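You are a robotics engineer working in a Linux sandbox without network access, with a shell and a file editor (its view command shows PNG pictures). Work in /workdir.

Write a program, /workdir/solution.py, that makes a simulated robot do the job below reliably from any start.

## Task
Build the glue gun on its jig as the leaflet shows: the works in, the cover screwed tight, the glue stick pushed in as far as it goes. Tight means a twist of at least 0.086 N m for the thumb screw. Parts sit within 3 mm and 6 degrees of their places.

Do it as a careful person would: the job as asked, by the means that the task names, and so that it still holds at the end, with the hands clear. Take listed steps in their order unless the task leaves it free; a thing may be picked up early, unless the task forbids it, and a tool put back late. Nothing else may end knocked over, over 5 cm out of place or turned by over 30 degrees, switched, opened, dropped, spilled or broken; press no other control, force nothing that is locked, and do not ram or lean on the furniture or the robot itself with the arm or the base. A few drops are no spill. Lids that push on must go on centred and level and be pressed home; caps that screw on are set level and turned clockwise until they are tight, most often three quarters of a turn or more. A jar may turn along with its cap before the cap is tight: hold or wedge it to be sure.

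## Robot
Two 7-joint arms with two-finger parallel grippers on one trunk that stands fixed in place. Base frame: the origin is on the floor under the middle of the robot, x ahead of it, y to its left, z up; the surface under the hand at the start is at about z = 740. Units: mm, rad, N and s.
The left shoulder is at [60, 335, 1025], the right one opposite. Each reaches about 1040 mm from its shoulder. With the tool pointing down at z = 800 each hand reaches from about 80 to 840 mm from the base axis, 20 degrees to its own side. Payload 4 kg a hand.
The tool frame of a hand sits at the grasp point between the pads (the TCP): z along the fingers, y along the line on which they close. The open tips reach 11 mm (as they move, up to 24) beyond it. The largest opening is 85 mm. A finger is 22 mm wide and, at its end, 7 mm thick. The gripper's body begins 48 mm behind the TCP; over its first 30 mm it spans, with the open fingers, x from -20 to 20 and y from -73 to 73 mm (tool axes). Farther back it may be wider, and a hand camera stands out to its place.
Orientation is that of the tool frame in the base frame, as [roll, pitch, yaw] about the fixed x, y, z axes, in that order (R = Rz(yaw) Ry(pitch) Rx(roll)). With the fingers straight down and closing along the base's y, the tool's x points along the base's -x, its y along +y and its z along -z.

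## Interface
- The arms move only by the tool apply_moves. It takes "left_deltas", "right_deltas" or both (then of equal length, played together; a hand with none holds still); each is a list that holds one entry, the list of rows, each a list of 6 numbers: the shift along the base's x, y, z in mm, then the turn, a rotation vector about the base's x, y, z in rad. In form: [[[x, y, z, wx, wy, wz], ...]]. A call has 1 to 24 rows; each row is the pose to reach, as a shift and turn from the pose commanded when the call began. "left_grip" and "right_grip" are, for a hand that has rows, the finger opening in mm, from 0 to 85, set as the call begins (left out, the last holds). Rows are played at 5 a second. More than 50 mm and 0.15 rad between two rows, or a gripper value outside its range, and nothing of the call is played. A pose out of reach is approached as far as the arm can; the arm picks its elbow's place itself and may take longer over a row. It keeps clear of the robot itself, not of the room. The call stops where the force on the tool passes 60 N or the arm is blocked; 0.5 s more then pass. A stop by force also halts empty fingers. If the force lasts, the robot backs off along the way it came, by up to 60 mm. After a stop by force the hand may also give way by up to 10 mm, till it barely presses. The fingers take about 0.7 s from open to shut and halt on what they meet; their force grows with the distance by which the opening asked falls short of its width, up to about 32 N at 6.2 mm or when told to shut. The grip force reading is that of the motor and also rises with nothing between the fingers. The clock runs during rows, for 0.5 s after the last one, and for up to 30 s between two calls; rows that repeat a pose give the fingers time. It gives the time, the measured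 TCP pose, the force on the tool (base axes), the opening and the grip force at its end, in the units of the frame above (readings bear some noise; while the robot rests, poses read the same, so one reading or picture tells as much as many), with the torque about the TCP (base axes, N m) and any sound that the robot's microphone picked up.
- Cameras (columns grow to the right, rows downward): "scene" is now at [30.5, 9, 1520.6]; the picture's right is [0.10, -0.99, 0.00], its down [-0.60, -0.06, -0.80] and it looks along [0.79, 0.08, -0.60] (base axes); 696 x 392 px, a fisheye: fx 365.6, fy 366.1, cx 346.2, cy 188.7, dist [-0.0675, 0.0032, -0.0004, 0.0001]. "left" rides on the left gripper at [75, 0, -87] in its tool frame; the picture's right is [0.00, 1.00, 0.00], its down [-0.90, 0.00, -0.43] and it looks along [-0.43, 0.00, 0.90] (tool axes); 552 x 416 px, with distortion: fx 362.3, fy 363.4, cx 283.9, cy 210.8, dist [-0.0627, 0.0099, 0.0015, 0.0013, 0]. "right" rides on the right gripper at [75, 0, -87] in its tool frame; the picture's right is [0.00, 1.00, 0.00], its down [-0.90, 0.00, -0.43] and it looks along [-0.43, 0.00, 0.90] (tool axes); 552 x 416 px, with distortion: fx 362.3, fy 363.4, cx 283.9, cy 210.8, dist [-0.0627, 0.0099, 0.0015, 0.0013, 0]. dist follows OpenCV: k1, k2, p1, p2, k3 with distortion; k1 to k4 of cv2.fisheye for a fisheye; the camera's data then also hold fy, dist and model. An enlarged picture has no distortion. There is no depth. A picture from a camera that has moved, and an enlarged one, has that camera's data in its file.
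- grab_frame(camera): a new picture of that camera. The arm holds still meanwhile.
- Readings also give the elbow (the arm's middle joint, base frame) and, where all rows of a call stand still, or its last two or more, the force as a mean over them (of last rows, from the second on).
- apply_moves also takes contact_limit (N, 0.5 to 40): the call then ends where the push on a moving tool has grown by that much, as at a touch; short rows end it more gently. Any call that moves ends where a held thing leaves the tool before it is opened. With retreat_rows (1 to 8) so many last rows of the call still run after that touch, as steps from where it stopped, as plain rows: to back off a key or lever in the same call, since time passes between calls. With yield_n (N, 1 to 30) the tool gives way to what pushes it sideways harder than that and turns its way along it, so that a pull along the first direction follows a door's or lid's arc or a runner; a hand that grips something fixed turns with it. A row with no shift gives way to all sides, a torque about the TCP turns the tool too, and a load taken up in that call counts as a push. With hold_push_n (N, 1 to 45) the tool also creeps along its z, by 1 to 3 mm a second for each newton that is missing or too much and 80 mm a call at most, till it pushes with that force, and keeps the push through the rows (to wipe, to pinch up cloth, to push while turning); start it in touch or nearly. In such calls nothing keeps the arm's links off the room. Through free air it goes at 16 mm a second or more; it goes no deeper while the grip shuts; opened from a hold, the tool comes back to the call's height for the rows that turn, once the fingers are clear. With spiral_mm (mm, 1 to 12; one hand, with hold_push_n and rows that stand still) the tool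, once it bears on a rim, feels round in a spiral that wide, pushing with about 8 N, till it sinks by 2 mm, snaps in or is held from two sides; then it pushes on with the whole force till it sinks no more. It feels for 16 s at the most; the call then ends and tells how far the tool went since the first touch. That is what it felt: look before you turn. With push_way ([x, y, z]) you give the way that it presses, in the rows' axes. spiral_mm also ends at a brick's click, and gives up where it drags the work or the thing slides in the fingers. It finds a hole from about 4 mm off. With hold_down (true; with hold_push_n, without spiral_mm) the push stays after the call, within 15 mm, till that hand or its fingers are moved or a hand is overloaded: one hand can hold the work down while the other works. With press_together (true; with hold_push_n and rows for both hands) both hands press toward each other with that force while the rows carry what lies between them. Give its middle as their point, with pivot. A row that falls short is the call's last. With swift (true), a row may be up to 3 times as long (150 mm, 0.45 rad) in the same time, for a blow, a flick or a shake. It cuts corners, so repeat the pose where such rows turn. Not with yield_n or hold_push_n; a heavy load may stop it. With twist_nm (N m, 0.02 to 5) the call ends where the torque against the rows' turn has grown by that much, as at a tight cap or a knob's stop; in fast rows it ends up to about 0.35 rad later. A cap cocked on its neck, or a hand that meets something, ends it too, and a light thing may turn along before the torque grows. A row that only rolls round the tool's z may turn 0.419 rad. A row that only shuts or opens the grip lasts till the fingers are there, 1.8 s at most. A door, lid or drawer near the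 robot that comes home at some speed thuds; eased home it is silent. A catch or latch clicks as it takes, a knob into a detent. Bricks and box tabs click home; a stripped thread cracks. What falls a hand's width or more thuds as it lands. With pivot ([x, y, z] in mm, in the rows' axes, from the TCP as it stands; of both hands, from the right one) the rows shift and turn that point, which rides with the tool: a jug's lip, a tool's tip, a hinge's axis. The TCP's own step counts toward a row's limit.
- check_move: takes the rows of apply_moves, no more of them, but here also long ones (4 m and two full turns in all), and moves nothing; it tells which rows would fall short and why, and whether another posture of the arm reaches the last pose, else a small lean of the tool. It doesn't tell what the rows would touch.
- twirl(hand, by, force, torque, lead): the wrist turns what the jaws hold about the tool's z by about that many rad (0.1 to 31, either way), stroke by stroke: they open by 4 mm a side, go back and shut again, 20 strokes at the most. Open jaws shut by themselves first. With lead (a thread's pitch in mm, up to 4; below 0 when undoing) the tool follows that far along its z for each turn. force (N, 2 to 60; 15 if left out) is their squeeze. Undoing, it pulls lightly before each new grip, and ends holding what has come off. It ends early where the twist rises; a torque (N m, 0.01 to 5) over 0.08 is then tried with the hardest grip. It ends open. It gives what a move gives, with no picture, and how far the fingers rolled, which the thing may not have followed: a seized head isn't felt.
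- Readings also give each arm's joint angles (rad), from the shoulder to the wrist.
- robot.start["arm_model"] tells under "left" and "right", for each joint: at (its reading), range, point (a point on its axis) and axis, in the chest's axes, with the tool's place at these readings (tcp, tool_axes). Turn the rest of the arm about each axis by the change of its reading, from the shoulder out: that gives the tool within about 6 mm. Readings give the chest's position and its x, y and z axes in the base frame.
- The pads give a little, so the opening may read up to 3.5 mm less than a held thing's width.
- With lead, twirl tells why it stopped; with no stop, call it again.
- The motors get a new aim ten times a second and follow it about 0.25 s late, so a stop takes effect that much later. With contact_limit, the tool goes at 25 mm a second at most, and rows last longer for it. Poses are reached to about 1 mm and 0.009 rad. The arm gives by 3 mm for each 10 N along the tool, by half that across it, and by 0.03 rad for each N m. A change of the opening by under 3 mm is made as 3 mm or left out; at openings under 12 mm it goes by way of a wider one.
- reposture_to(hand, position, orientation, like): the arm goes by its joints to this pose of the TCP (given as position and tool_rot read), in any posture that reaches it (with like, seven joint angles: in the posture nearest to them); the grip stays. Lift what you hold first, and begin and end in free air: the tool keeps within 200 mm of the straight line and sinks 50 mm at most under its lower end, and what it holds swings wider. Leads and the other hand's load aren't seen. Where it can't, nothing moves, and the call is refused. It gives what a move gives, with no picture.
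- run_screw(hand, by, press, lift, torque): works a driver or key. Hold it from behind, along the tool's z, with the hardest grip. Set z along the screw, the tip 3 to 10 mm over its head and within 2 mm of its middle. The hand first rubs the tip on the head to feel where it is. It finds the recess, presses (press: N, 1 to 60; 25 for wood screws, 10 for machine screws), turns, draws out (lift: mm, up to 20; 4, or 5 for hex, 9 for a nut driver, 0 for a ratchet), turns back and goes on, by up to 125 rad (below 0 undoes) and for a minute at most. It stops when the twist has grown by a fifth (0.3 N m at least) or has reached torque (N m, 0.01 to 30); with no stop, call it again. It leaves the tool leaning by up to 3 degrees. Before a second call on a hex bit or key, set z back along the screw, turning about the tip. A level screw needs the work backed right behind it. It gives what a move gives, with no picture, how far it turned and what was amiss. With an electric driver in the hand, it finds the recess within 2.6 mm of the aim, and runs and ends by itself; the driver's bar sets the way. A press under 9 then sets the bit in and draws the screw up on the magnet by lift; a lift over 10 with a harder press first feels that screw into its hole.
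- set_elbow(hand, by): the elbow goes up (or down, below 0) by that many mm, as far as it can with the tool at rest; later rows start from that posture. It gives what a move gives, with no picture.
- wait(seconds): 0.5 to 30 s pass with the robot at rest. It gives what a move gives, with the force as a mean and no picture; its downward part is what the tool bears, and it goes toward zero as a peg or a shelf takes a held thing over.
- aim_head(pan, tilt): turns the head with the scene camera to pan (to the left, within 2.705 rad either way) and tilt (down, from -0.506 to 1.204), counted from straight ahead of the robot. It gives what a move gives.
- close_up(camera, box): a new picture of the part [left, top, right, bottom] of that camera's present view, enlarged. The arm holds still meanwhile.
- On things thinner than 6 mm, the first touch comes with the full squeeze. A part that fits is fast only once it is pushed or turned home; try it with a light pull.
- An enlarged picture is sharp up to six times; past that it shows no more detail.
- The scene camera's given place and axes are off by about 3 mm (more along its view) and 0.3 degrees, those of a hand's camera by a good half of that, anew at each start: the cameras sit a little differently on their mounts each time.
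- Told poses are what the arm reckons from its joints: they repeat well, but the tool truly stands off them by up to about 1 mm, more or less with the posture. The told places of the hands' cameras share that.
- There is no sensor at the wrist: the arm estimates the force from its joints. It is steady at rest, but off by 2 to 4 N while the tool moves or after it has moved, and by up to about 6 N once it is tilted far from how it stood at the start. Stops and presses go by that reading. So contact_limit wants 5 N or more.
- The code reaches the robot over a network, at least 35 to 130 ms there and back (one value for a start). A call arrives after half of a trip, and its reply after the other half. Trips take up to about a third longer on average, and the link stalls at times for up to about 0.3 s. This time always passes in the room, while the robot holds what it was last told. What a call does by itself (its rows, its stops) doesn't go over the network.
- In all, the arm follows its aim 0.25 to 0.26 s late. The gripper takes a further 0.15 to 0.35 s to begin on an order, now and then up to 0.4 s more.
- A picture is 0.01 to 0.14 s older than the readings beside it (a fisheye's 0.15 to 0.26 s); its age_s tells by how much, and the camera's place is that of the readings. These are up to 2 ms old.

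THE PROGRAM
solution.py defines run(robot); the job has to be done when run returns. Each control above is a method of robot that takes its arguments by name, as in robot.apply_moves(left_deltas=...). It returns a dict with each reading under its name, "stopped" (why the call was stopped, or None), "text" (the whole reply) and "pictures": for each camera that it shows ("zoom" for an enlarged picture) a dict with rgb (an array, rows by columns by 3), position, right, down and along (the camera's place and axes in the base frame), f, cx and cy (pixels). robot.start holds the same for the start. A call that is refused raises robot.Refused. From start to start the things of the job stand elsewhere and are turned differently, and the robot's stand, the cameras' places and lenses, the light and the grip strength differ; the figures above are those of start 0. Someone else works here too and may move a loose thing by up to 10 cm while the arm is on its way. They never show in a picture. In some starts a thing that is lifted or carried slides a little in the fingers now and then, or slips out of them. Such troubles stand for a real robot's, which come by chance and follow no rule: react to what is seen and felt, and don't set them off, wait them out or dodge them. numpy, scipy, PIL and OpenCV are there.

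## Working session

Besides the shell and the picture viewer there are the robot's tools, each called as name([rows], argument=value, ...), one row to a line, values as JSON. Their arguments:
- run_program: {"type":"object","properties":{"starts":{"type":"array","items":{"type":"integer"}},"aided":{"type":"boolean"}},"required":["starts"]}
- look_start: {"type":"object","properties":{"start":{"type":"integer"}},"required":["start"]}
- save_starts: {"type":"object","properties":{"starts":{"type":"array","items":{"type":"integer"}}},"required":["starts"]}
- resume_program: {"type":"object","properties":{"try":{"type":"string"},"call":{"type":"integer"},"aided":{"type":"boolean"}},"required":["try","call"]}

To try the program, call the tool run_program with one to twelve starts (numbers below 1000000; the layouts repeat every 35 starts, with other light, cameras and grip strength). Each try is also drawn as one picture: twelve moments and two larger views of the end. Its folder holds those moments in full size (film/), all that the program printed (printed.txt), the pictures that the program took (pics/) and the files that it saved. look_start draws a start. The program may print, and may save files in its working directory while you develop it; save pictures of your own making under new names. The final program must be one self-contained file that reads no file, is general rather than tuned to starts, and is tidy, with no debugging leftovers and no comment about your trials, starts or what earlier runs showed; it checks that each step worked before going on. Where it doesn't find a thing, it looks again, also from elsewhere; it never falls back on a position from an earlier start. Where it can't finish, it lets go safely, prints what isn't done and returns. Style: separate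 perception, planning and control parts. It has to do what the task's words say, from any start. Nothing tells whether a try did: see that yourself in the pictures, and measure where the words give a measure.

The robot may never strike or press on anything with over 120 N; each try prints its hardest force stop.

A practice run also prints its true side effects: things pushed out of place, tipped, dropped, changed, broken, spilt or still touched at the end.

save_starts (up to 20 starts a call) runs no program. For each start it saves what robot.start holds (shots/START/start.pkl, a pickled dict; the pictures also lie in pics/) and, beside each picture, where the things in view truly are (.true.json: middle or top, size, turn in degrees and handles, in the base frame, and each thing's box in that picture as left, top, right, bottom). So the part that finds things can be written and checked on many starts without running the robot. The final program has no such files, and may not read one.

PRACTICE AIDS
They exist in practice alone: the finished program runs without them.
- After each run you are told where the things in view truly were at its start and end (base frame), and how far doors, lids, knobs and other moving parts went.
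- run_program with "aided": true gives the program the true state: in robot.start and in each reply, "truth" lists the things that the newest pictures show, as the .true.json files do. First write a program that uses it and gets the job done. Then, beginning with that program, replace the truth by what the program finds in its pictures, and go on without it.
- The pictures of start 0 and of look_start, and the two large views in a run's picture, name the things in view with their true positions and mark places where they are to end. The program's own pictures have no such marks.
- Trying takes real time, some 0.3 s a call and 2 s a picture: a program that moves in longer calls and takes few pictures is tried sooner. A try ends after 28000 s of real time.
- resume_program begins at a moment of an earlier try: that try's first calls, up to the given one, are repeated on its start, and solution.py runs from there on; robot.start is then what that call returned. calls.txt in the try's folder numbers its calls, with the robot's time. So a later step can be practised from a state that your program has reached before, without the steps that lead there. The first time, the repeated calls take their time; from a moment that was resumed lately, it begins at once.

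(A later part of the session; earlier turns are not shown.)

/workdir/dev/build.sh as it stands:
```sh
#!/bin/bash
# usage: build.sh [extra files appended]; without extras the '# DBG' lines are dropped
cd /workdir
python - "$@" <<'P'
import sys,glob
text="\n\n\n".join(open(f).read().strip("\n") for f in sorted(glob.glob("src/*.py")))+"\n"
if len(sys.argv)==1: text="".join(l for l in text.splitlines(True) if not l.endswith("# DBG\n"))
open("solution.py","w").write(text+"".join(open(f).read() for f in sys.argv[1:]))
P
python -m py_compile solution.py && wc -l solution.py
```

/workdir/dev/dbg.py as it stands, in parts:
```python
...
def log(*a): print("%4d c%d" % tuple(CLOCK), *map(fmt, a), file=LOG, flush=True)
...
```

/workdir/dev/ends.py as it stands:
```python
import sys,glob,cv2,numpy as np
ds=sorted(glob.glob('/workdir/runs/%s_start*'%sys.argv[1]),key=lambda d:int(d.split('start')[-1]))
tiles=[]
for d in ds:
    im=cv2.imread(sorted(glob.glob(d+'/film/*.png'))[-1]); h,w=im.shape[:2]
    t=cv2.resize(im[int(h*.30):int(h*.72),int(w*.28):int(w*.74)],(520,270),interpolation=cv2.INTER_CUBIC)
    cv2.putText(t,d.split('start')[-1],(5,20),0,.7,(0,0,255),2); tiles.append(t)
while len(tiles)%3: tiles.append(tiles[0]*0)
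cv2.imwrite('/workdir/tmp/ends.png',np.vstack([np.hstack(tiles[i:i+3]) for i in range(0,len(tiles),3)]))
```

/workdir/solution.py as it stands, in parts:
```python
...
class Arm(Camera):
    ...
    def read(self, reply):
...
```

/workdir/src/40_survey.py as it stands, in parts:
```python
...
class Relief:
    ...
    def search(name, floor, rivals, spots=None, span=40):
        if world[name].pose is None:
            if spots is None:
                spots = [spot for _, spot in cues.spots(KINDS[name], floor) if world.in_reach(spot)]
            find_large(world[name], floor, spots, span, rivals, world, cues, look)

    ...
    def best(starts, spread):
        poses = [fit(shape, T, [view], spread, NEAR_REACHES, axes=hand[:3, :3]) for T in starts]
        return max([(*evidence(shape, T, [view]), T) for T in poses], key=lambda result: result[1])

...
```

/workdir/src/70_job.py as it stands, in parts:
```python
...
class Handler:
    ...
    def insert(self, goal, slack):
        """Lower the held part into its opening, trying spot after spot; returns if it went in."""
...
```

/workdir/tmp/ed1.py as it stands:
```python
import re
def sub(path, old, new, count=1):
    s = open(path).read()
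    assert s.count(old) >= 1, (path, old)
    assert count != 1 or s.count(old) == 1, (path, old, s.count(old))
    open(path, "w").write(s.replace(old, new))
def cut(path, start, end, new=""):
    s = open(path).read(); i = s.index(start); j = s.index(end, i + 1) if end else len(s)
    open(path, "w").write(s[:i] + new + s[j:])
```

View /workdir/tmp/ends.png

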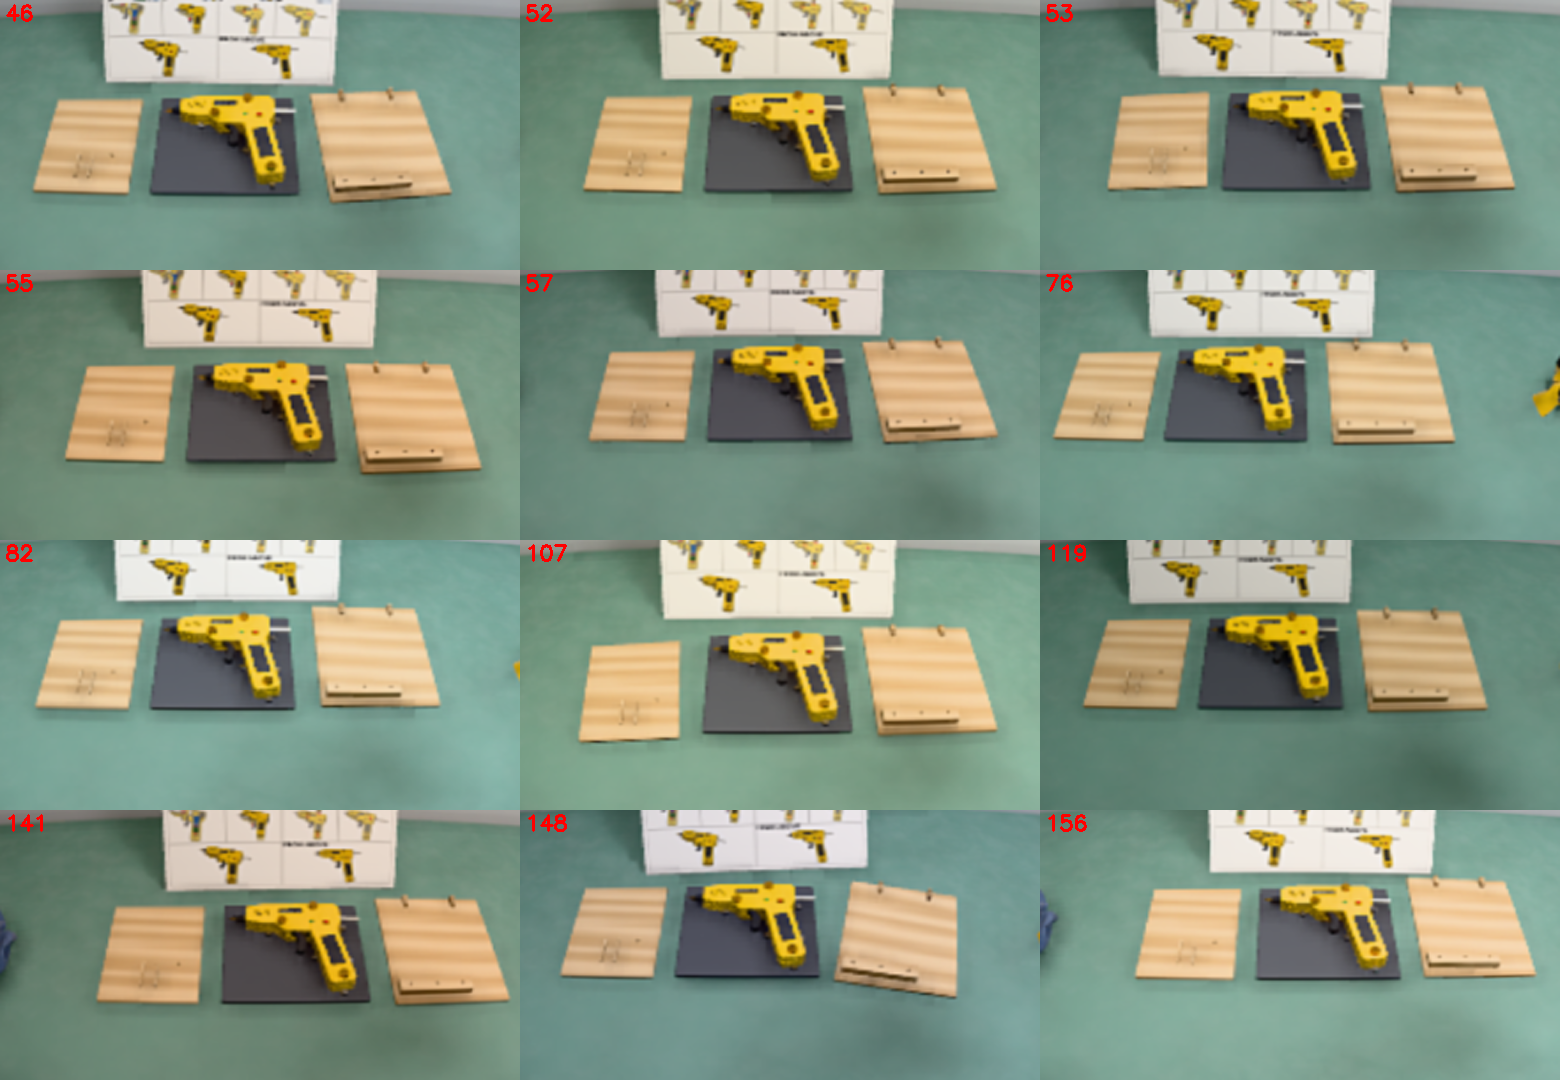

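```bash
cd /workdir && awk '{c=substr($2,2)+0} c>=480 && c<=680' runs/052_start119/log.txt | grep -vE "feel again|peck|twist" | cut -c1-130 | head -60; echo; awk '{c=substr($2,2)+0} c>=628 && c<=670' runs/052_start82/log.txt | cut -c1-150 | head -20; echo;  awk '{c=substr($2,2)+0} c>=388 && c<=445' runs/052_start46/log.txt | cut -c1-150 | head -20
```

```text
1055 c480   lower 2.77 xy [-1.  -0.5 -0.1 -0.5  0.2] F [-1.7  1.   6. ]
1061 c484   lower 3.07 xy [ 0.2  0.5 -0.1 -0.3 -0.2] F [-3.5  0.4  8.7]
1064 c487   lower 6.77 xy [ 0.5 -0.8 -0.1 -0.3 -0.1] F [-0.2  0.3  1.6]
1068 c490   lower 7.17 xy [ 1.7  1.  -0.1 -0.  -0.1] F [ 0.3 -1.  -0.3]
1071 c493   lower 3.17 xy [-0.2  1.2 -0.  -0.4  0.1] F [ 0.  -0.6  8.5]
1075 c496   lower -1.93 xy [-1.3 -0.2 -0.4 -0.   0.1] F [ 0.3 -2.2  1.8]
1084 c502   anchor cover (0.74 378.03) [-0.9  0.3 -0.3] rise -0.11 
1084 c502   measure screw 1 ok (0.68 0.58 False) at [719.7  48.  783. ] moved [ 1.   0.5 -1.6] up (0.00 0.00 1.00) (n93 n94)
1084 c502   error screw 1 ([0.3 0.5 3.9] [0. 0. 0.]) 
1084 c502  strokes (left 125 10)
1090 c504   anchor cover (0.79 124.45) [-0.3 -0.2  0.1] rise -1.58 
1283 c583   anchor cover (0.79 123.72) [-0.5 -1.1 -0.5] rise -1.09 
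1289 c588   anchor cover (0.80 127.18) [ 0.5  0.1 -0.1] rise -1.57 
1291 c589   alike 0.97 0.42 0.46 n97
1297 c593   anchor cover (0.77 439.17) [ 0.1  0.1 -0.1] rise -0.35 
1297 c593   measure screw 1 ok (0.65 0.58 False) at [719.3  47.3 778.9] moved [ 0.2  0.1 -0.2] up (0.00 -0.00 1.00) (n98 n99)
1297 c593   error screw 1 ([ 0.   0.1 -0.2] [-0. -0. -0.]) 
1297 c593 == the screw 2
1307 c597   measure screw 2 ok (0.66 0.96 False) at [ 647.9 -126.1  749.8] moved [ 4.  -0.7 -6.2] up (0.00 1.00 0.00) (n100 n101)
1307 c597  plan screw (right 16.00 final 18.60 34 54) 15.7s
1342 c604  pick ((0.58 23.62) (1.23 2.07)) width 15.20 
1346 c606   held ((0.68 25.57) (0.81 32.12)) [-0.4  0.1 -0.1  0.1 -1.7 -0.4] n102
1346 c606   anchor cover (0.74 211.76) [-0.6  1.6  0.1] rise 0.04 
1353 c609   lower 5.98 xy [ 0.7  0.2 -0.2 -0.2  0.3] F [ 0.1 -1.1  0.9]
1358 c613   lower 4.48 xy [ 0.2  0.1 -0.  -0.2 -0. ] F [-1.8 -3.8  7.9]
1361 c616   lower 3.88 xy [ 1.2  0.6 -0.  -0.2 -0.2] F [-2.7 -4.   7.2]
1365 c619   lower 3.28 xy [ 1.5 -0.1 -0.  -0.2 -0.2] F [-3.6 -2.4  6.2]
1369 c622   lower 3.08 xy [-0.7 -0.9 -0.2 -0.2 -0.2] F [-3.4 -2.5  5.8]
1373 c625   lower 2.68 xy [ 0.2 -1.4 -0.1 -0.2 -0.2] F [-2.7 -1.4  6.7]
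1376 c628   lower 2.08 xy [ 1.3 -1.3 -0.1 -0.2 -0.2] F [-2.6 -2.2  6.1]
1380 c631   lower 1.88 xy [-1.  -0.2 -0.  -0.2 -0.2] F [-1.7 -2.8  4.5]
1384 c634   lower 1.68 xy [-0.8 -2.4  0.1 -0.3 -0.2] F [-2.8 -3.2  5.6]
1386 c637   held ((0.38 6.12) (0.62 25.19)) [-0.4  0.6 -1.   0.1 33.2 -1.1] n103
1386 c637   anchor cover (0.77 219.24) [ 0.1 -0.3  0.3] rise 0.28 
1386 c637  LAY DOWN 15.60
1394 c639   lower -3.58 xy [-0.4  1.9  0.4 -0.3 -0. ] F [-2.3  0.   7.4]
1407 c646   measure screw 2 ok (0.74 0.91 False) at [460.2   6.7 747.8] moved [10.4  4.7  1. ] up (0.00 1.00 -0.00) (n104 n105)
1407 c646  plan screw (right 16.00 final 12.84 49 40) 2.2s
1423 c652  pick ((0.73 38.76) (0.20 0.47)) width 15.60 
1432 c655   held ((0.84 38.84) (0.84 38.57)) [-0.2 -0.3  0.   0.1 -0.9 -0.2] n106
1432 c655   anchor cover (0.86 136.51) [-0.3 -0.5 -0. ] rise -0.03 
1436 c657   lower 1.42 xy [ 0.2  0.5 -0.1  0.  -0.1] F [-2.8 -0.7  6.8]
1440 c660   lower -1.68 xy [-0.9  0.4 -0.1  0.3 -0. ] F [ 0.2 -0.3  1.8]
1452 c667   anchor cover (0.71 347.64) [-0.1  0.1  0.2] rise -0.71 
1452 c667   measure screw 2 ok (0.67 0.58 False) at [753.3  -5.8 783.6] moved [ 1.  -0.3 -1.2] up (0.00 0.00 1.00) (n107 n108)
1452 c667   error screw 2 ([ 0.1 -0.   4.6] [ 0. -0. -0.]) 
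1452 c667  strokes (right 90 19)
1458 c669   anchor cover (0.81 80.41) [ 0.4  0.7 -0. ] rise -0.64 

1494 c628   alike 0.96 0.16 0.18 n98
1501 c632   anchor cover (0.74 344.28) [ 0.3 -0.3  0. ] rise -0.41 
1501 c632   measure screw 2 ok (0.70 0.58 False) at [753.5  -5.7 778.9] moved [-0.1 -0.6 -0.1] up (0.00 -0.00 1.00) (n99 n100)
1501 c632   error screw 2 ([ 0.3 -0.5 -0.1] [ 0. -0. -0.]) 
1501 c632 == the screw 3
1510 c636   measure screw 3 ok (0.79 0.78 False) at [748.4 -92.7 747.7] moved [ 11.3  -1.7 -12.3] up (0.00 1.00 -0.00) (n101 n102)
1510 c636  plan screw NONE 12.1s
1510 c636  plan screw NONE 23.0s
1510 c636  SCOOP (right 24.00 16.70)
1554 c644  pick ((0.70 34.10) (0.44 1.06)) width 23.20 
1554 c644  LAY DOWN 23.20
1562 c647    feel again 2 True [ 0.8 -0.6  1.6]
1562 c647   lower -0.48 xy [ 0.7 -0.4 -0.1 -0.  -0.3] F [ 0.8 -0.6  1.6]
1571 c653   measure screw 3 ok (0.64 0.90 False) at [449.8  -0.9 748.5] moved [-0.9 -0.5  1. ] up (-0.00 1.00 -0.00) (n103 n104)
1571 c653  plan screw (left 16.00 final 14.43 49 40) 21.5s
1610 c660  pick ((0.75 40.43) (0.87 0.46)) width 15.70 
1618 c663   held ((0.79 37.53) (0.80 37.97)) [ 0.4  0.7  0.2  0.1  1.1 -0.1] n105
1618 c663   anchor cover (0.71 314.73) [0.2 0.3 0. ] rise 0.51 
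1624 c666    feel again 2 True [-0.9 -0.2  1.2]
1624 c666   lower 6.15 xy [ 0.1 -0.3 -0.1 -0.3  0.3] F [-0.9 -0.2  1.2]

 885 c389   anchor jig (0.61 467.68) [ 0.3 -0.   0.1] rise 0.67 
 885 c389   measure cover ok (0.54 0.58 True) at [623.5  23.4 775.3] moved [0.2 0.5 1.7] up (0.00 -0.00 1.00) (n77 n78)
 885 c389   error cover ([-0.3  0.5  0.9] [-0.  -0.  -0.1]) [0.9 0.9 1. ]
 885 c389 == the screw 1
 903 c393   measure screw 1 ok (0.61 0.93 False) at [ 649.2 -111.8  747.8] moved [-0.4  1.5  0.2] up (0.00 1.00 -0.00) (n79 n80)
 903 c393  plan screw (right 3.80 stage 28.10 17 9) 18.4s
 933 c399  PICK FAILED ((0.72 35.48) (1.12 0.09)) width 12.90 0.00
 939 c403   measure screw 1 ok (0.68 0.88 False) at [ 648.3 -107.4  747.1] moved [-1.   4.4 -0.9] up (0.00 1.00 -0.00) (n81 n82)
 939 c403  plan screw (left 3.80 stage 27.40 15 4) 18.4s
 974 c410  PICK FAILED ((0.63 21.80) (0.98 1.38)) width 12.90 0.00
 988 c416   measure screw 1 ok (0.74 0.86 False) at [ 646.8 -107.6  748.3] moved [-1.5 -0.2  0.3] up (0.00 1.00 -0.00) (n83 n84)
 988 c416  plan screw (right 3.80 stage 28.46 15 4) 14.9s
1025 c425  PICK FAILED ((0.72 22.71) (1.14 0.14)) width 12.90 0.00
1031 c429   measure screw 1 ok (0.61 0.93 False) at [ 643.  -107.7  748. ] moved [-3.8 -0.1 -0.1] up (0.00 1.00 -0.00) (n85 n86)
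1031 c429  SCOOP (right 24.00 3.40)
1044 c434  pick ((0.63 30.47) (1.30 0.37)) width 23.20 
1044 c434  LAY DOWN 23.20
1052 c437    feel again 2 True [-0.7  0.3  0.5]
1052 c437   lower -1.32 xy [ 0.4 -0.4  0.1  0.  -0. ] F [-0.7  0.3  0.5]
1060 c443   measure screw 1 ok (0.65 0.94 False) at [450.4   0.6 747.5] moved [0.1 1.  0.8] up (0.00 1.00 0.00) (n87 n88)
```

```bash
cd /workdir && grep -A1 -E "plan screw \((left|right) 3.80" runs/0[45]*/log.txt | grep -iE "pick" | cut -c1-130; grep -n "screw" src/20_models.py; sed -n '/^def tip_depth/,/^$/p' src/20_models.py;  grep -n -B3 -A12 '"screw": Kind\|Kind("screw"' src/20_models.py | head -60
```

```text
runs/040_start1/log.txt- 371 c206  pick ((0.72 32.22) (0.09 0.30)) width 3.60 
runs/040_start15/log.txt- 428 c236  pick ((0.74 40.63) (0.38 0.22)) width 3.60 
runs/040_start15/log.txt- 615 c328  pick ((0.69 35.64) (0.11 0.41)) width 3.60 
runs/040_start2/log.txt- 319 c181  pick ((0.72 38.67) (0.60 0.19)) width 3.50 
runs/040_start5/log.txt- 494 c289  pick ((0.65 25.43) (0.51 0.28)) width 3.50 
runs/040_start5/log.txt- 578 c332  pick ((0.76 23.41) (0.51 2.44)) width 3.50 
runs/040_start7/log.txt- 345 c198  pick ((0.70 26.59) (0.36 0.05)) width 3.70 
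runs/040_start8/log.txt- 409 c216  PICK FAILED ((0.68 33.27) (1.25 0.15)) width 12.70 0.00
runs/040_start8/log.txt- 429 c225  pick ((0.67 24.55) (1.45 0.31)) width 3.60 
runs/040_start8/log.txt- 518 c279  pick ((0.62 21.31) (1.03 0.79)) width 3.60 
runs/041_start1/log.txt- 796 c404  pick ((0.69 25.31) (0.14 0.18)) width 3.60 
runs/041_start10/log.txt- 642 c350  pick ((0.70 29.66) (0.16 0.20)) width 3.60 
runs/041_start11/log.txt- 694 c389  pick ((0.71 33.59) (0.21 0.20)) width 3.60 
runs/041_start15/log.txt- 724 c403  pick ((0.63 30.46) (0.04 0.42)) width 3.60 
runs/041_start15/log.txt-1153 c616  pick ((0.68 34.97) (0.26 0.24)) width 3.60 
runs/041_start4/log.txt-1132 c573  pick ((0.65 28.11) (0.24 0.85)) width 3.60 
runs/041_start5/log.txt- 713 c387  pick ((0.68 29.76) (0.57 0.31)) width 3.50 
runs/041_start5/log.txt- 943 c500  pick ((0.56 18.55) (0.34 0.65)) width 3.50 
runs/041_start6/log.txt- 824 c439  pick ((0.72 27.70) (0.46 0.33)) width 3.60 
runs/041_start7/log.txt- 639 c354  pick ((0.68 27.52) (0.57 0.21)) width 3.70 
runs/041_start7/log.txt- 694 c406  pick ((0.74 40.44) (1.84 0.35)) width 3.70 
runs/041_start8/log.txt- 671 c358  PICK FAILED ((0.67 32.11) (1.15 0.03)) width 12.70 0.00
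runs/041_start8/log.txt- 693 c368  PICK FAILED ((0.68 19.29) (0.95 2.79)) width 12.70 0.00
runs/041_start8/log.txt- 715 c377  pick ((0.72 33.33) (1.29 0.43)) width 3.60 
runs/041_start8/log.txt-1357 c688  pick ((0.63 21.42) (0.93 0.88)) width 3.60 
runs/042_start10/log.txt- 629 c323  pick ((0.70 26.52) (0.23 0.04)) width 3.60 
runs/042_start17/log.txt-1035 c517  PICK FAILED ((0.70 34.00) (0.32 0.31)) width 12.80 0.00
runs/042_start21/log.txt- 734 c397  pick ((0.70 28.93) (0.09 0.27)) width 3.50 
runs/042_start37/log.txt- 575 c307  pick ((0.76 42.69) (0.40 0.39)) width 3.50 
runs/042_start54/log.txt- 977 c448  pick ((0.65 30.71) (0.41 0.44)) width 3.50 
runs/042_start9/log.txt-1024 c525  pick ((0.66 30.71) (0.40 0.11)) width 3.60 
runs/042_start9/log.txt-1276 c649  pick ((0.66 18.35) (0.23 0.89)) width 3.60 
runs/042_start9/log.txt-1331 c697  PICK FAILED ((0.65 19.00) (0.15 0.41)) width 12.70 0.00
runs/042_start9/log.txt-1356 c707  PICK FAILED ((0.73 38.48) (0.64 1.13)) width 12.70 0.00
runs/042_start9/log.txt-1384 c718  PICK FAILED ((0.64 29.11) (0.79 3.13)) width 12.70 0.00
runs/042_start9/log.txt-1412 c729  PICK FAILED ((0.52 11.22) (0.82 3.97)) width 12.70 0.00
runs/042_start9/log.txt-1440 c740  PICK FAILED ((0.76 21.50) (1.16 3.24)) width 12.70 0.00
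runs/042_start9/log.txt-1469 c751  PICK FAILED ((0.73 39.14) (2.70 0.47)) width 12.70 0.00
runs/042_start9/log.txt-1498 c762  PICK FAILED ((0.70 23.14) (0.72 0.51)) width 12.70 0.00
runs/042_start9/log.txt-1532 c774  PICK FAILED ((0.72 25.44) (0.49 0.04)) width 12.70 0.00
runs/045_start35/log.txt- 809 c342  pick ((0.71 36.51) (0.25 0.31)) width 3.60 
runs/045_start36/log.txt- 863 c344  pick ((0.71 30.34) (0.35 0.35)) width 3.60 
runs/045_start39/log.txt-1625 c685  pick ((0.68 33.18) (0.66 0.97)) width 3.60 
runs/045_start40/log.txt-1100 c463  pick ((0.67 24.57) (0.12 0.17)) width 3.40 
runs/045_start40/log.txt-1353 c577  pick ((0.57 17.66) (0.42 0.88)) width 3.40 
runs/045_start41/log.txt-1012 c420  pick ((0.73 29.57) (0.55 0.53)) width 3.70 
runs/045_start42/log.txt- 902 c375  pick ((0.75 32.75) (0.36 0.32)) width 3.50 
runs/045_start43/log.txt- 926 c359  pick ((0.62 28.57) (0.26 0.40)) width 3.20 
runs/045_start50/log.txt- 985 c411  pick ((0.60 27.47) (0.38 0.31)) width 3.60 
runs/045_start50/log.txt-1456 c626  pick ((0.71 37.92) (1.01 0.24)) width 3.60 
runs/045_start56/log.txt- 963 c399  pick ((0.71 31.67) (0.25 0.24)) width 3.60 
runs/052_start107/log.txt- 717 c313  pick ((0.73 39.86) (0.15 0.36)) width 3.50 
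runs/052_start141/log.txt- 952 c418  pick ((0.71 32.19) (0.53 0.77)) width 3.70 
runs/052_start148/log.txt- 781 c337  PICK FAILED ((0.63 28.28) (1.03 0.14)) width 12.80 0.00
runs/052_start148/log.txt- 828 c347  PICK FAILED ((0.55 12.90) (1.28 3.12)) width 12.80 0.00
runs/052_start148/log.txt- 874 c356  pick ((0.61 25.77) (0.74 0.43)) width 3.50 
runs/052_start46/log.txt- 933 c399  PICK FAILED ((0.72 35.48) (1.12 0.09)) width 12.90 0.00
runs/052_start46/log.txt- 974 c410  PICK FAILED ((0.63 21.80) (0.98 1.38)) width 12.90 0.00
runs/052_start46/log.txt-1025 c425  PICK FAILED ((0.72 22.71) (1.14 0.14)) width 12.90 0.00
runs/052_start52/log.txt-1283 c553  pick ((0.68 30.84) (0.35 0.99)) width 3.60 
runs/052_start76/log.txt-1201 c506  pick ((0.72 21.23) (0.57 0.89)) width 3.70 
runs/052_start82/log.txt-1149 c470  pick ((0.69 31.40) (0.23 0.96)) width 3.60 
128:def screw_shape():
212:        Kind("screw", screw_shape(), turns(Z, 24), (Z, -Z, X),
232:           "cover": Entry(1.1, 5.3, 10.0, 0.5, 1.3), "screw": Entry(0.5, 5.4, 9.0, 0.7, 2.1)}
241:def screw_at(boss, rise):
242:    """The pose, in the gun's frame, of a screw whose head is rise above the cover."""
def tip_depth(width):
    """How far the finger tips reach beyond the TCP at an opening."""
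    return np.sqrt(57.5 ** 2 - (width / 2 - 5.6) ** 2) - 32.55

209-             [Grip(turn(Z, 90), 18, (20, 1.5)), Grip(np.eye(4), 65, (6, 6))], Y),
210-        Kind("cover", cover_shape(), [np.eye(4)], [Z],
211-             [Grip(shift(45.5, -55, -7.4) @ turn(Z, 100.3), 42.5, (9, 7))]),
212:        Kind("screw", screw_shape(), turns(Z, 24), (Z, -Z, X),
213-             [Grip(np.eye(4), 16, (1.5, 3.4)), Grip(shift(z=-12), 3.8, (0.5, 6))], Z),
214-        Kind("stick", Shape([rod(-75 * X, 75 * X, 7, "white", 0.7)], (), 1.5),
215-             combined(turns(X, 24), turns(Z, 2)), [Z], [Grip(shift(64), 7, (10, 1))], X))}
216-
217-
218-KINDS = make_kinds()
219-LEVER = Kind("lever", KINDS["trigger"].shape,
220-             grips=[Grip(shift(6, -43) @ turn(Z, 77.5), 15, (3, 6))])
221-FIXTURES = ("jig", "housing", "leaflet", "left board", "right board")
222-LARGE = (*FIXTURES, "cover")
223-FLOORS = (BOARD_TOP + RACK_TOP, BOARD_TOP + 12, JIG_TOP + FLOOR, JIG_TOP, BOARD_TOP, TABLE)
224-WORKS = ("sleeve", "heater", "guide", "carriage", "pilot light", "switch", "trigger",
```

```bash
cd /workdir; dev/build.sh; awk 'length>100' solution.py | wc -l; grep -n "#" solution.py | grep -v "# =====" | cut -c1-140; grep -nE "print|open\(|pickle|truth|quality|\.found" solution.py; python -m pyflakes solution.py 2>&1 | head; python - <<'E'
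import ast,re,collections
s=open('/workdir/solution.py').read(); t=ast.parse(s)
names=set()
for n in ast.walk(t):
    if isinstance(n,(ast.FunctionDef,ast.ClassDef)): names.add(n.name)
    elif isinstance(n,ast.Name) and isinstance(n.ctx,ast.Store): names.add(n.id)
    elif isinstance(n,ast.Attribute) and isinstance(n.ctx,ast.Store): names.add(n.attr)
    elif isinstance(n,ast.alias): names.add(n.asname or n.name)
    elif isinstance(n,ast.arg): names.add(n.arg)
c=collections.Counter(re.findall(r'\w+',s))
print('used once:',[n for n in names if c[n]<2])
for f in ast.walk(t):
    if isinstance(f,ast.FunctionDef):
        st={n.id for n in ast.walk(f) if isinstance(n,ast.Name) and isinstance(n.ctx,ast.Store)}|{a.arg for a in f.args.args}
        ld={n.id for n in ast.walk(f) if isinstance(n,ast.Name) and isinstance(n.ctx,ast.Load)}
        u=st-ld-{'_','self'}
        if u: print(f.name,u)
sa={n.attr for n in ast.walk(t) if isinstance(n,ast.Attribute) and isinstance(n.ctx,ast.Store)}
la={n.attr for n in ast.walk(t) if isinstance(n,ast.Attribute) and isinstance(n.ctx,ast.Load)}
print('attrs never read',sa-la)
E
```

```text
2570 solution.py
0
22:# Geometry: poses are 4x4 matrices, lengths are in mm
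289:# Models. The gun's frame: x to the rear, y away from the handle, z up from the jig
305:# x, y, turn, length, width, height of the side ribs, height of the end ribs
420:# Two opposite faces: frame's y runs from one to the other; patch is their half size in x and z.
514:# How a part goes in: the heights over its seat below which it is in, below which it has caught
515:# the opening, and at which it is free; how far off it may be to go in, and to be caught.
573:# Perception: pictures, and fitting models to them
714:# The ranges of each colour's redness, yellowness and lightness (logarithms, white-balanced).
913:# Perception: where the things are
1322:# Planning: postures, clearances, grasps, transfers and routes
1521:# A place: poses that a held part must reach, the thing they are tied to, the arms that may serve.
1523:# The part lies at start; the hand holds it by grasp (in its frame) and takes it to end.
1660:# The hand turns a screw about its upright axis through sweep degrees, beginning at the pose first.
1746:# Control: the cameras and the arms
1924:# The job: looking
2084:# The job: handling
2370:# The job: its steps
1482:    fingerprint = (kind.symmetries[:, None] @ poses * np.log(np.arange(2, 18)).reshape(4, 4))
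1483:    distinct = np.unique(fingerprint.sum((2, 3)).min(0).round(5), return_index=True)[1]
2565:            print(f"Stopped: {trouble}. Not done:", ", ".join(name for name, _ in steps))
python3.13: No module named pyflakes
used once: ['__getitem__']
find_parts {'score'}
remeasure_anchor {'length'}
attrs never read set()
```

```bash
cd /workdir && sed -n '1,90p;136,420p' src/40_survey.py
```

```text
# ======================================================================================
# Perception: where the things are
# ======================================================================================


class Thing:
    """One of the things of the job, and the pose in which it was last seen."""

    def __init__(self, name, kind):
        self.name, self.kind, self.shape = name, kind, kind.shape
        self.pose, self.sure, self.placed = None, False, False
        self.guesses = []

    @property
    def centre(self):
        return apply(self.pose, self.shape.centre)

    def overlaps(self, shape, T):
        """Whether a good part of the main body of the shape at T lies inside this thing."""
        body = shape.points[shape.owner[shape.edge] == 0]
        core = apply(inverse(self.pose) @ T, 0.6 * body[::3] + 0.4 * shape.solids[0].centre)
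        return (np.min([s.distance(core) for s in self.shape.solids], axis=0) < 1).mean() > 0.25


class World:
    def __init__(self):
        self.things = {name: Thing(name, KINDS[name]) for name in KINDS if name != "screw"}
        self.screws = [Thing(f"screw {i + 1}", KINDS["screw"]) for i in range(len(BOSSES))]
        self.things.update({screw.name: screw for screw in self.screws})
        self.clutter = []

    def __getitem__(self, name):
        return self.things[name]

    @property
    def uppermost(self):
        """The half of the gun that can be seen from above."""
        return self["cover" if self["cover"].placed else "housing"]

    @property
    def middle(self):
        """The middle of the work place."""
        jig = self["jig"].pose
        return np.array([620, 0, JIG_TOP]) if jig is None else apply(jig, JIG_MIDDLE)

    def in_reach(self, point):
        """Whether a hand can get to a point: on the table, and not at or behind the leaflet."""
        if self["leaflet"].pose is not None:
            behind, aside, _ = apply(inverse(self["leaflet"].pose), point)
            if behind > -9 and abs(aside) < 220:
                return False
        return 280 < point[0] < 900 and abs(point[1] - self.middle[1]) < 490

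    def known(self, *left_out):
        return [t for t in self.things.values() if t.pose is not None and t not in left_out]

    def bodies(self, *left_out):
        return [(t.shape, t.pose) for t in self.known(*left_out)] + self.clutter

    def near(self, point, radius, *left_out):
        return [t for t in self.known(*left_out)
                if np.linalg.norm(apply(t.pose, t.shape.points) - point, axis=1).min() < radius]

    def taken(self, shape, T, *left_out):
        """Whether a small thing at T would lie inside another."""
        return any(t.overlaps(shape, T) for t in self.known(*left_out)
                   if t.name not in ("housing", "leaflet"))

    def threaded(self, T):
        """Whether the stick, lying at T, runs into the opening in the gun's rear."""
        x, y, z = apply(inverse(T) @ self["housing"].pose, (REAR_WALL, 0, BORE))
        return np.hypot(y, z) < 5 and abs(x) < 100

    def move(self, thing, T):
        """Note a new pose of a thing; the housing and what is fitted to it move as one."""
        change = T @ np.linalg.inv(thing.pose)
        together = [t for t in self.known() if t.placed]
        for t in together if thing.placed else [thing]:
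            t.pose = change @ t.pose
        if thing.placed and max(gap(self["jig"].pose, self["housing"].pose)) > 3:
            self["jig"].pose = self["housing"].pose

    def blockers(self, thing, point):
        """What may hide a thing that lies at the point; whatever it stands on is sunk a little."""
        return [(t.shape, moved(t.pose, -0.8 * Z * (t.name in FIXTURES)), 0.0)
                for t in self.near(point, thing.shape.reach + 25, thing)]


    for T in best[:3] + thing.guesses[:1]:
        centre = apply(T, kind.shape.centre)
        view, others = look(centre, 1.15 * kind.shape.reach), world.blockers(thing, centre)
        flat, ray = refine(kind, T, [view], 12, 3, 4, others), centre - view.eye
        share, length = evidence(kind.shape, flat, [view], others)
        results.append((length, moved(flat, ray * (floor - kind.shape.bottom(flat)) / ray[2])))
        if share < 0.45 and thing.name not in FIXTURES:
            T = match(kind, [Cues(view, centre, 2.5)], centre, 35, FLOORS[::2], leanings(T))[0][1]
            T = fit(kind.shape, T, [view], (8, 8, 8, 0.1, 0.1, 0.1), (4, *FAR_REACHES))
            results.append((evidence(kind.shape, T, [view])[1], T))
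    thing.guesses = [T for length, T in sorted(results, key=lambda item: -item[0]) if length > 0]
    thing.pose = next(iter(thing.guesses), None)


def find_fixtures(world, wide, look):
    """Find the housing on its jig, the cover, the boards and the leaflet."""
    cues = Cues(wide, wide.cast(wide.middle, TABLE), 4.0)

    def search(name, floor, rivals, spots=None, span=40):
        if world[name].pose is None:
            if spots is None:
                spots = [spot for _, spot in cues.spots(KINDS[name], floor) if world.in_reach(spot)]
            find_large(world[name], floor, spots, span, rivals, world, cues, look)

    search("housing", JIG_TOP, ["cover"])
    if world["jig"].pose is None:
        world["jig"].pose = world["housing"].pose
    everywhere = np.array(list(itertools.product((460, 700), range(-480, 481, 240), [BOARD_TOP])))
    search("cover", BOARD_TOP, ["housing"], everywhere, 124)
    search("right board", TABLE, ["jig", "left board"])
    search("left board", TABLE, ["jig", "right board"])
    search("leaflet", TABLE, [], [world.middle + (260, 0, 100)], 160)


def find_clutter(world, wide):
    """Mounds that stand for the large things on the table that are no part of the job."""
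    cell, mounds = 5.0, []
    points = grid(np.arange(330, 950, cell), np.arange(-700, 700, cell), TABLE)
    covered = colour_maps(wide.sample(wide.light, points))["table"] < 0.3
    known = [(t.shape, t.pose, 8.0) for t in world.known()]
    covered &= wide.sees(points.reshape(-1, 3), known).reshape(covered.shape)
    depth = cell * cv2.distanceTransform(covered.astype(np.uint8), cv2.DIST_L2, 5)
    for least, rim, height in ((35, 35, 50), (45, 20, 125)):
        count, labels = cv2.connectedComponents((depth > least).astype(np.uint8))
        for k in range(1, count):
            grown = np.vstack(points[labels == k][:, None] + circle(0 * Z, Z, 2 * rim, 8))[:, :2]
            mound = prism(grown[ConvexHull(grown).vertices], TABLE, TABLE + height, "table")
            mounds.append((Shape([mound], (), 1000), np.eye(4)))
    return mounds


def sightings(world, parts, views):
    """Scored poses of whatever looks like one of the parts, by its colours and then its edges."""
    bodies, found = world.bodies(*parts), []
    relief = Relief(bodies, 0.0)
    hiding = [(t.shape, t.pose, -1.0) for t in world.known(*parts)
              if t.name in ("leaflet", "cover", "housing")]
    cues = [Cues(view, view.cast(view.size / 2, BOARD_TOP), 1.2, bodies) for view in views]
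    for kind, count in Counter(part.kind for part in parts).items():
        likely = [(9.0, apply(world["right board"].pose, CRADLE))] * (kind.name == "stick")
        spots = [(response, spot, c) for c in cues
                 for response, spot in c.spots(kind, BOARD_TOP) + likely
                 if world.in_reach(spot) and relief.under(spot) < CRUISE - 25
                 and c.view.frames(spot) and c.view is min(views, key=lambda v: v.off_centre(spot))]
        for _, spot, c in sorted(spots, key=lambda item: -item[0])[:4 + 3 * count]:
            span = 8 + 0.5 * kind.shape.reach
            for _, T in match(kind, [c], spot, span, [BOARD_TOP], attitudes(kind, c.cell))[:2]:
                T = relief.settled(kind, T, c.view.eye)
                T = fit(kind.shape, T, [c.view], (2, 2, 0.01, 1e-4, 1e-4, 0.1), (2, 1.5, 1, 1))
                if world.in_reach(apply(T, kind.shape.centre)):
                    found.append((c.votes(kind.shape, T, hiding).item(), kind, T))
    return [item for item in found if item[0] > 0.5 * item[1].shape.reach]


def find_parts(world, parts, batches):
    """Give each of the parts its likeliest poses in batches of views; no two share a place."""
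    found = [item for views in batches for item in sightings(world, parts, views)]
    for part in parts:
        part.pose, part.sure, part.guesses = None, False, []
    for score, kind, T in sorted(found, key=lambda item: -item[0]):
        if not world.taken(kind.shape, T):
            wanted = [part for part in parts if part.kind is kind]
            for part in [part for part in wanted if part.pose is None][:1] or wanted:
                if all(gap(T, P)[0] > 12 for P in part.guesses):
                    part.guesses.append(T)
                    part.pose = part.guesses[0]
    find_parts.found = found  # DBG


def colour_share(shape, T, cues, others):
    """The share of a shape's outline that has its colour on the inside."""
    shares = []
    for c in cues:
        trace = Trace(c.view, shape, T, others)
        inside = np.round(c.place(trace.points - 1.5 * trace.side)).astype(int) + c.BORDER
        tints = np.array([c.layer(s.colour) for s in shape.solids])[trace.owner]
        shares.extend(c.maps[tints, inside[:, 1], inside[:, 0]][trace.outline])
    return np.mean(shares) if shares else 0.0


def flattened(kind, T):
    """The pose near T in which a part could rest on a flat top."""
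    ups = np.array([(T @ S)[:3, :3] @ rest[2, :3] for S in kind.symmetries for rest in kind.rests])
    centre = apply(T, kind.shape.centre)
    return shift(*centre) @ tipped(ups[ups[:, 2].argmax()], Z) @ shift(*-centre) @ T


def seatings(world, part):
    """The poses near a part's last one in which the gun holds it: on a pin, in a hole or a bore."""
    poses = []
    if part.name == "trigger":
        poses = [seat_of("trigger") @ turn(Z, angle) @ part.kind.rests[0]
                 for angle in range(-28, 29, 4)]
    elif part.name == "stick" and world["cover"].placed:
        poses = [stick_at(tip, droop) for tip in np.arange(STICK_HOME, REAR_WALL, 7)
                 for droop in ((0, 2.2, 4.4, 6.6) if tip > 30 else (0,))]
    elif part.kind.name == "screw" and world["cover"].placed:
        poses = [screw_at(boss, rise) for boss in BOSSES for rise in (0, 1.5, 3, THREAD, 7, 9.5)]
    poses = [world["housing"].pose @ T for T in poses]
    return [T for T in poses
            if np.linalg.norm(apply(T, part.shape.centre) - part.centre) < 12 + part.shape.reach]


def measure_part(world, part, views):
    """The pose of a part that lies near its last one, however it is turned; None if it is gone.

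    Of the poses that explain the pictures about equally well, a seated one, a flat one and the
    one in which the part was left are preferred; one that leans on nothing is unlikely.
    """
    kind, shape, spot, large = part.kind, part.shape, part.centre, part.shape.reach > 60
    around, others = world.near(spot, 70, part), world.blockers(part, spot)
    known = [(t.shape, t.pose) for t in around if t.placed or t.name in FIXTURES]
    span, bottom, results = 13 + shape.reach / 5, shape.bottom(part.pose), []
    relief = Relief([(t.shape, t.pose) for t in around], 1.5)

    def note(T, odds, seated=False):
        share, length = evidence(shape, T, views, others)
        distance, angle = gap(kind.nearest(T, part.pose), part.pose)
        expected = seated or part.sure and distance < 4 and angle < 25
        results.append(((length + 10) * odds * (1 + 0.2 * expected), share, expected, T))

    def consider(T, flat, reaches=FAR_REACHES if shape.reach > 25 else NEAR_REACHES):
        lean = 1e-3 if flat else 0.15
        T = fit(shape, T, views, (3, 3, 3, lean, lean, 0.15), reaches, others, 0.4)
        note(T, 1.12 if flat else 1.0 if np.ptp(relief.under(apply(T, shape.points))) > 2 else 0.8)

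    for seat in seatings(world, part):
        T = fit(shape, seat, views, (max(0.2, shape.reach / 25 - 1), 0.2, 0.5, 0.004, 0.004, 0.04),
                FAR_REACHES if large else NEAR_REACHES, others, 0.4,
                world["housing"].pose[:3, :3])
        seated = part.name != "stick" or world.threaded(T)
        note(T, 1.25 if seated else 1.0, seated)
    shut_in, best = bool(results) and part.name in WORKS and world["cover"].placed, part.pose
    for leaning in (False, True):
        cell = np.clip(shape.reach / 24, 0.8, 1.6) * (1.5 if leaning else 1)
        cues = [Cues(view, spot, cell, known) for view in views]
        if shut_in:
            break
        floors = np.arange(max(TABLE - 3, bottom - 0.8 * span), bottom + 0.8 * span, cell)
        turned = leanings(best) if leaning and large else attitudes(kind, cell, leaning)
        found = match(kind, cues, spot, span, floors, turned, () if leaning else others)
        for T in [T for _, T in found] + [part.pose if leaning else flattened(kind, part.pose)]:
            consider(T, not leaning)
        for *_, T in sorted(results, key=lambda result: -result[0])[:2]:
            consider(T, False)
            consider(flattened(kind, results[-1][-1]), True, NEAR_REACHES[-3:])
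        _, share, _, T = max(results, key=lambda result: result[0])
        if share > 0.6:
            break
        best = T if large else found[0][1]
        spot, span = apply(best, shape.centre), max(9, shape.reach / 4)
        bottom = shape.bottom(best) - 12 * large
    _, share, expected, T = max(results, key=lambda result: result[0])
    glossy = kind.name == "cover" or kind.name == "screw" and world.uppermost in around
    colour = max(colour_share(shape, T, cues, others), 0.38 * glossy) + 0.2 * expected
    part.quality = share, colour, leaning  # DBG
    taken = not large and not expected and world.taken(shape, T, part)
    there = share > 0.3 and colour > 0.25 and share + colour > 0.85
    return kind.rolled(T) if there and not taken else None


def lying_flat(world, part):
    """The part's pose set flat on the floor under it, if that is how it lies."""
    T = flattened(part.kind, part.pose)
    under = Relief(world.bodies(part), 0.0).under(apply(T, part.shape.points))
    drop = min([floor - part.shape.base(T) for floor in FLOORS if (abs(under - floor) < 1).any()],
               key=abs, default=np.inf)
    level = gap(T, part.pose)[1] < max(1.0, 40 / part.shape.reach)
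    return moved(T, drop * Z) if level and abs(drop) < 2.6 else None


def remeasure_around(world, part, views):
    """Correct the poses of the loose things near a part from views of it."""
    for thing in world.near(part.centre, part.shape.reach + 30, part):
        if not thing.placed and thing.name not in ("jig", "housing", "leaflet"):
            shape, others = thing.shape, world.blockers(thing, part.centre)
            T = fit(shape, thing.pose, views, (2, 2, 0.5, 0.002, 0.002, 2 / shape.reach),
                    FAR_REACHES, others, 0.4)
            share, length = evidence(shape, T, views, others)
            if share > 0.45 and length > max(15, evidence(shape, thing.pose, views, others)[1]):
                thing.pose = T


def measure_held(part, hand, view, doubt):
    """The pose of a part that the hand holds; it may have turned or slid between the pads."""
    shape, pads = part.shape, apply(hand, (0, 0, tip_depth(0) - 6))
    lever = max(shape.reach / 20, 1)

    def best(starts, spread):
        poses = [fit(shape, T, [view], spread, NEAR_REACHES, axes=hand[:3, :3]) for T in starts]
        return max([(*evidence(shape, T, [view]), T) for T in poses], key=lambda result: result[1])

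    swivels = (0, 4, -4, 8, -8) if part.name == "trigger" else (0,)
    firm = best([part.pose @ turn(Z, angle) for angle in swivels],
                (0.8, 0.8, 0.4, 0.02 / lever, 0.03 / lever, 0.03))
    starts, poor = [firm[2]], firm[0] < (0.7 if doubt else 0.52)
    upright = unit(np.cross(hand[:3, 1], pads - view.eye))
    for distance, angle in itertools.product(range(-9, 10, 3), (-18, 0, 18)) if poor else ():
        swung = turn_about(pads, hand[:3, 1], angle / lever) @ firm[2]
        starts.append(moved(swung, distance * upright))
    slid = best(starts, (3, 0.8, 3, 0.02 / lever, 0.15 / lever, 0.03))
    part.quality = firm[:2], slid[:2]  # DBG
    has_slid = slid[0] > max(0.45, firm[0] + 0.1) and slid[1] > 1.2 * firm[1] + 4
    return slid[2] if has_slid else firm[2]


def remeasure_anchor(world, anchor, point, views):
    """Correct the pose of a flat thing of known height from views of the place at a point.

    The views are then corrected in turn; returns by how much they were raised.
    """
    shape, height = anchor.shape, anchor.pose[2, 3]
    others = [(t.shape, t.pose, 0.5) for t in world.near(point, 110, anchor)
              if t.shape.bottom(t.pose) > shape.bottom(anchor.pose) + 1 and t.name != "leaflet"]

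    def rated(T):
        return (*evidence(shape, T, views, others), T)

    def fitted(offset, reaches):
        return rated(fit(shape, moved(anchor.pose, offset), views, (1, 1, 1, 0.001, 0.001, 0.01),
                         reaches, others, 0.4 * (len(views) - 1)))

    def better(old, *new):
        return max([old] + [item for item in new if item[0] > old[0] + 0.03], key=lambda r: r[1])

    best = fitted(0 * Z, NEAR_REACHES)
    if best[0] < 0.75:
        best = better(best, *(fitted(step, NEAR_REACHES[2:]) for step in circle(0 * Z, Z, 4, 6)))
    if best[0] < 0.55:
        best = better(best, rated(refine(anchor.kind, anchor.pose, views, 6, 1.5, 1, others)))
    if best[0] < 0.45 and len(views) > 1:
        far = rated(refine(anchor.kind, anchor.pose, views, 45, 9, 1, others))
        best = better(best, far) if far[0] > 0.5 and far[1] > 120 else best
    share, length, T = best
    anchor.quality = share, length  # DBG
    if share < 0.3:
        return 0.0
    world.move(anchor, level_at(T, height))
    for view in views:
        seen = fit(shape, T, [view], (0.4, 0.4, 0.2, 1e-4, 1e-4, 0.002), (0.6, 0.4, 0.3), others)
        view.pose = anchor.pose @ inverse(seen) @ view.pose
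    return height - T[2, 3]


def knurl_phase(view, top):
    """How the 18 lobes of a screw's head stand, as a complex number; top is its upper middle."""
    angle = np.linspace(0, 2 * np.pi, 360, endpoint=False)
    ring = np.c_[np.cos(angle), np.sin(angle), 0 * angle]
    points = np.array([top + radius * ring - depth * Z
                       for radius, depth in ((7.2, 0), (7.6, 0.4), (7.9, 1), (7.9, 3), (7.9, 5))])
    tone = np.log(view.sample(view.light, points) + 0.01)
    tone -= gaussian_filter1d(tone, 12, axis=1, mode="wrap")
    return np.einsum("rac,a->rc", tone, np.exp(18j * angle)).ravel() / len(angle)


def alike(first, second):
    """1 if the lobes stand the same in two pictures, -1 if they have turned by half a lobe."""
    return np.vdot(first, second).real / (np.linalg.norm(first) * np.linalg.norm(second) + 1e-12)
```

```bash
cd /workdir && python - <<'E'
import sys; sys.path.insert(0,'tmp')
from ed1 import sub,cut
f='src/40_survey.py'
sub(f,"    for score, kind, T in sorted(found","    for _, kind, T in sorted(found")
sub(f,"    share, length, T = best\n    anchor.quality = share, length  # DBG","    share, _, T = best\n    anchor.quality = best[:2]  # DBG")
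E
grep -A3 "measure guide NOTFOUND" runs/052_start119/log.txt | cut -c1-250; grep -o "MISSING.*" runs/052_start76/log.txt; python - <<'E'
import re,glob
for f in sorted(glob.glob('/workdir/runs/0[45]*/log.txt')):
    L=open(f).read().split('\n')
    for i,l in enumerate(L):
        if 'NOTFOUND' in l and not any('LAY' in x or 'NOTFOUND' in x for x in L[max(0,i-4):i]) and f.split('/')[-2][:3] in('042','045','052'):
            name=re.search(r'measure (.*) NOTF',l).group(1); nxt=next((x for x in L[i+1:] if 'measure %s ok'%name in x),'')
            print(f.split('/')[-2],name,re.search(r'\(.*?\) at \[.*?\]',l).group(0),'->',nxt and re.search(r'\(.*?\) at \[.*?\]',nxt).group(0))
E
```

```text
 239 c115   measure guide NOTFOUND (0.48 0.31 True) at [700.7 203.5 758. ] moved [0. 0. 0.] up (-0.00 0.00 1.00) (n13 n14)
 246 c119 find_large cover ([ 667. -230.  756.] [ 667. -230.  756.])
 246 c122 find_large right board ([ 688. -226.  752.] [ 688. -226.  752.] [ 688. -227.  752.])
 246 c125 find_large left board ([678. 258. 748.] [678. 258. 748.] [678. 258. 748.])
MISSING screw 3)
042_start16 cell (0.32 0.13 True) at [513.8 114.9 749. ] -> (0.75 0.96 False) at [501.8 182.1 749. ]
042_start18 heater (0.44 0.39 True) at [707.7 180.1 758. ] -> (0.72 0.72 False) at [690.5 231.3 758. ]
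042_start22 cell (0.27 0.29 True) at [540.4 187.5 757. ] -> (0.77 0.94 False) at [493.9 167.8 748.9]
042_start49 trigger (0.57 0.27 True) at [519.2  97.2 748.2] -> (0.64 0.33 False) at [518.8  97.5 747.7]
042_start9 charging module (0.38 0.00 True) at [532.2 258.4 745. ] -> (0.77 1.00 False) at [518.9 320.2 744.8]
045_start46 guide (0.32 0.36 True) at [582.7  96.  821.2] -> (0.67 0.92 False) at [585.3  86.4 762.3]
045_start50 cell (0.45 0.38 True) at [466.8  57.6 749. ] -> (0.74 0.97 False) at [388.5  55.8 749. ]
045_start56 sleeve (0.36 0.00 True) at [669.4 360.7 749. ] -> (0.76 0.98 False) at [625.4 391.5 748.7]
052_start119 guide (0.48 0.31 True) at [700.7 203.5 758. ] -> (0.71 0.67 False) at [764.9 201.6 758.2]
```

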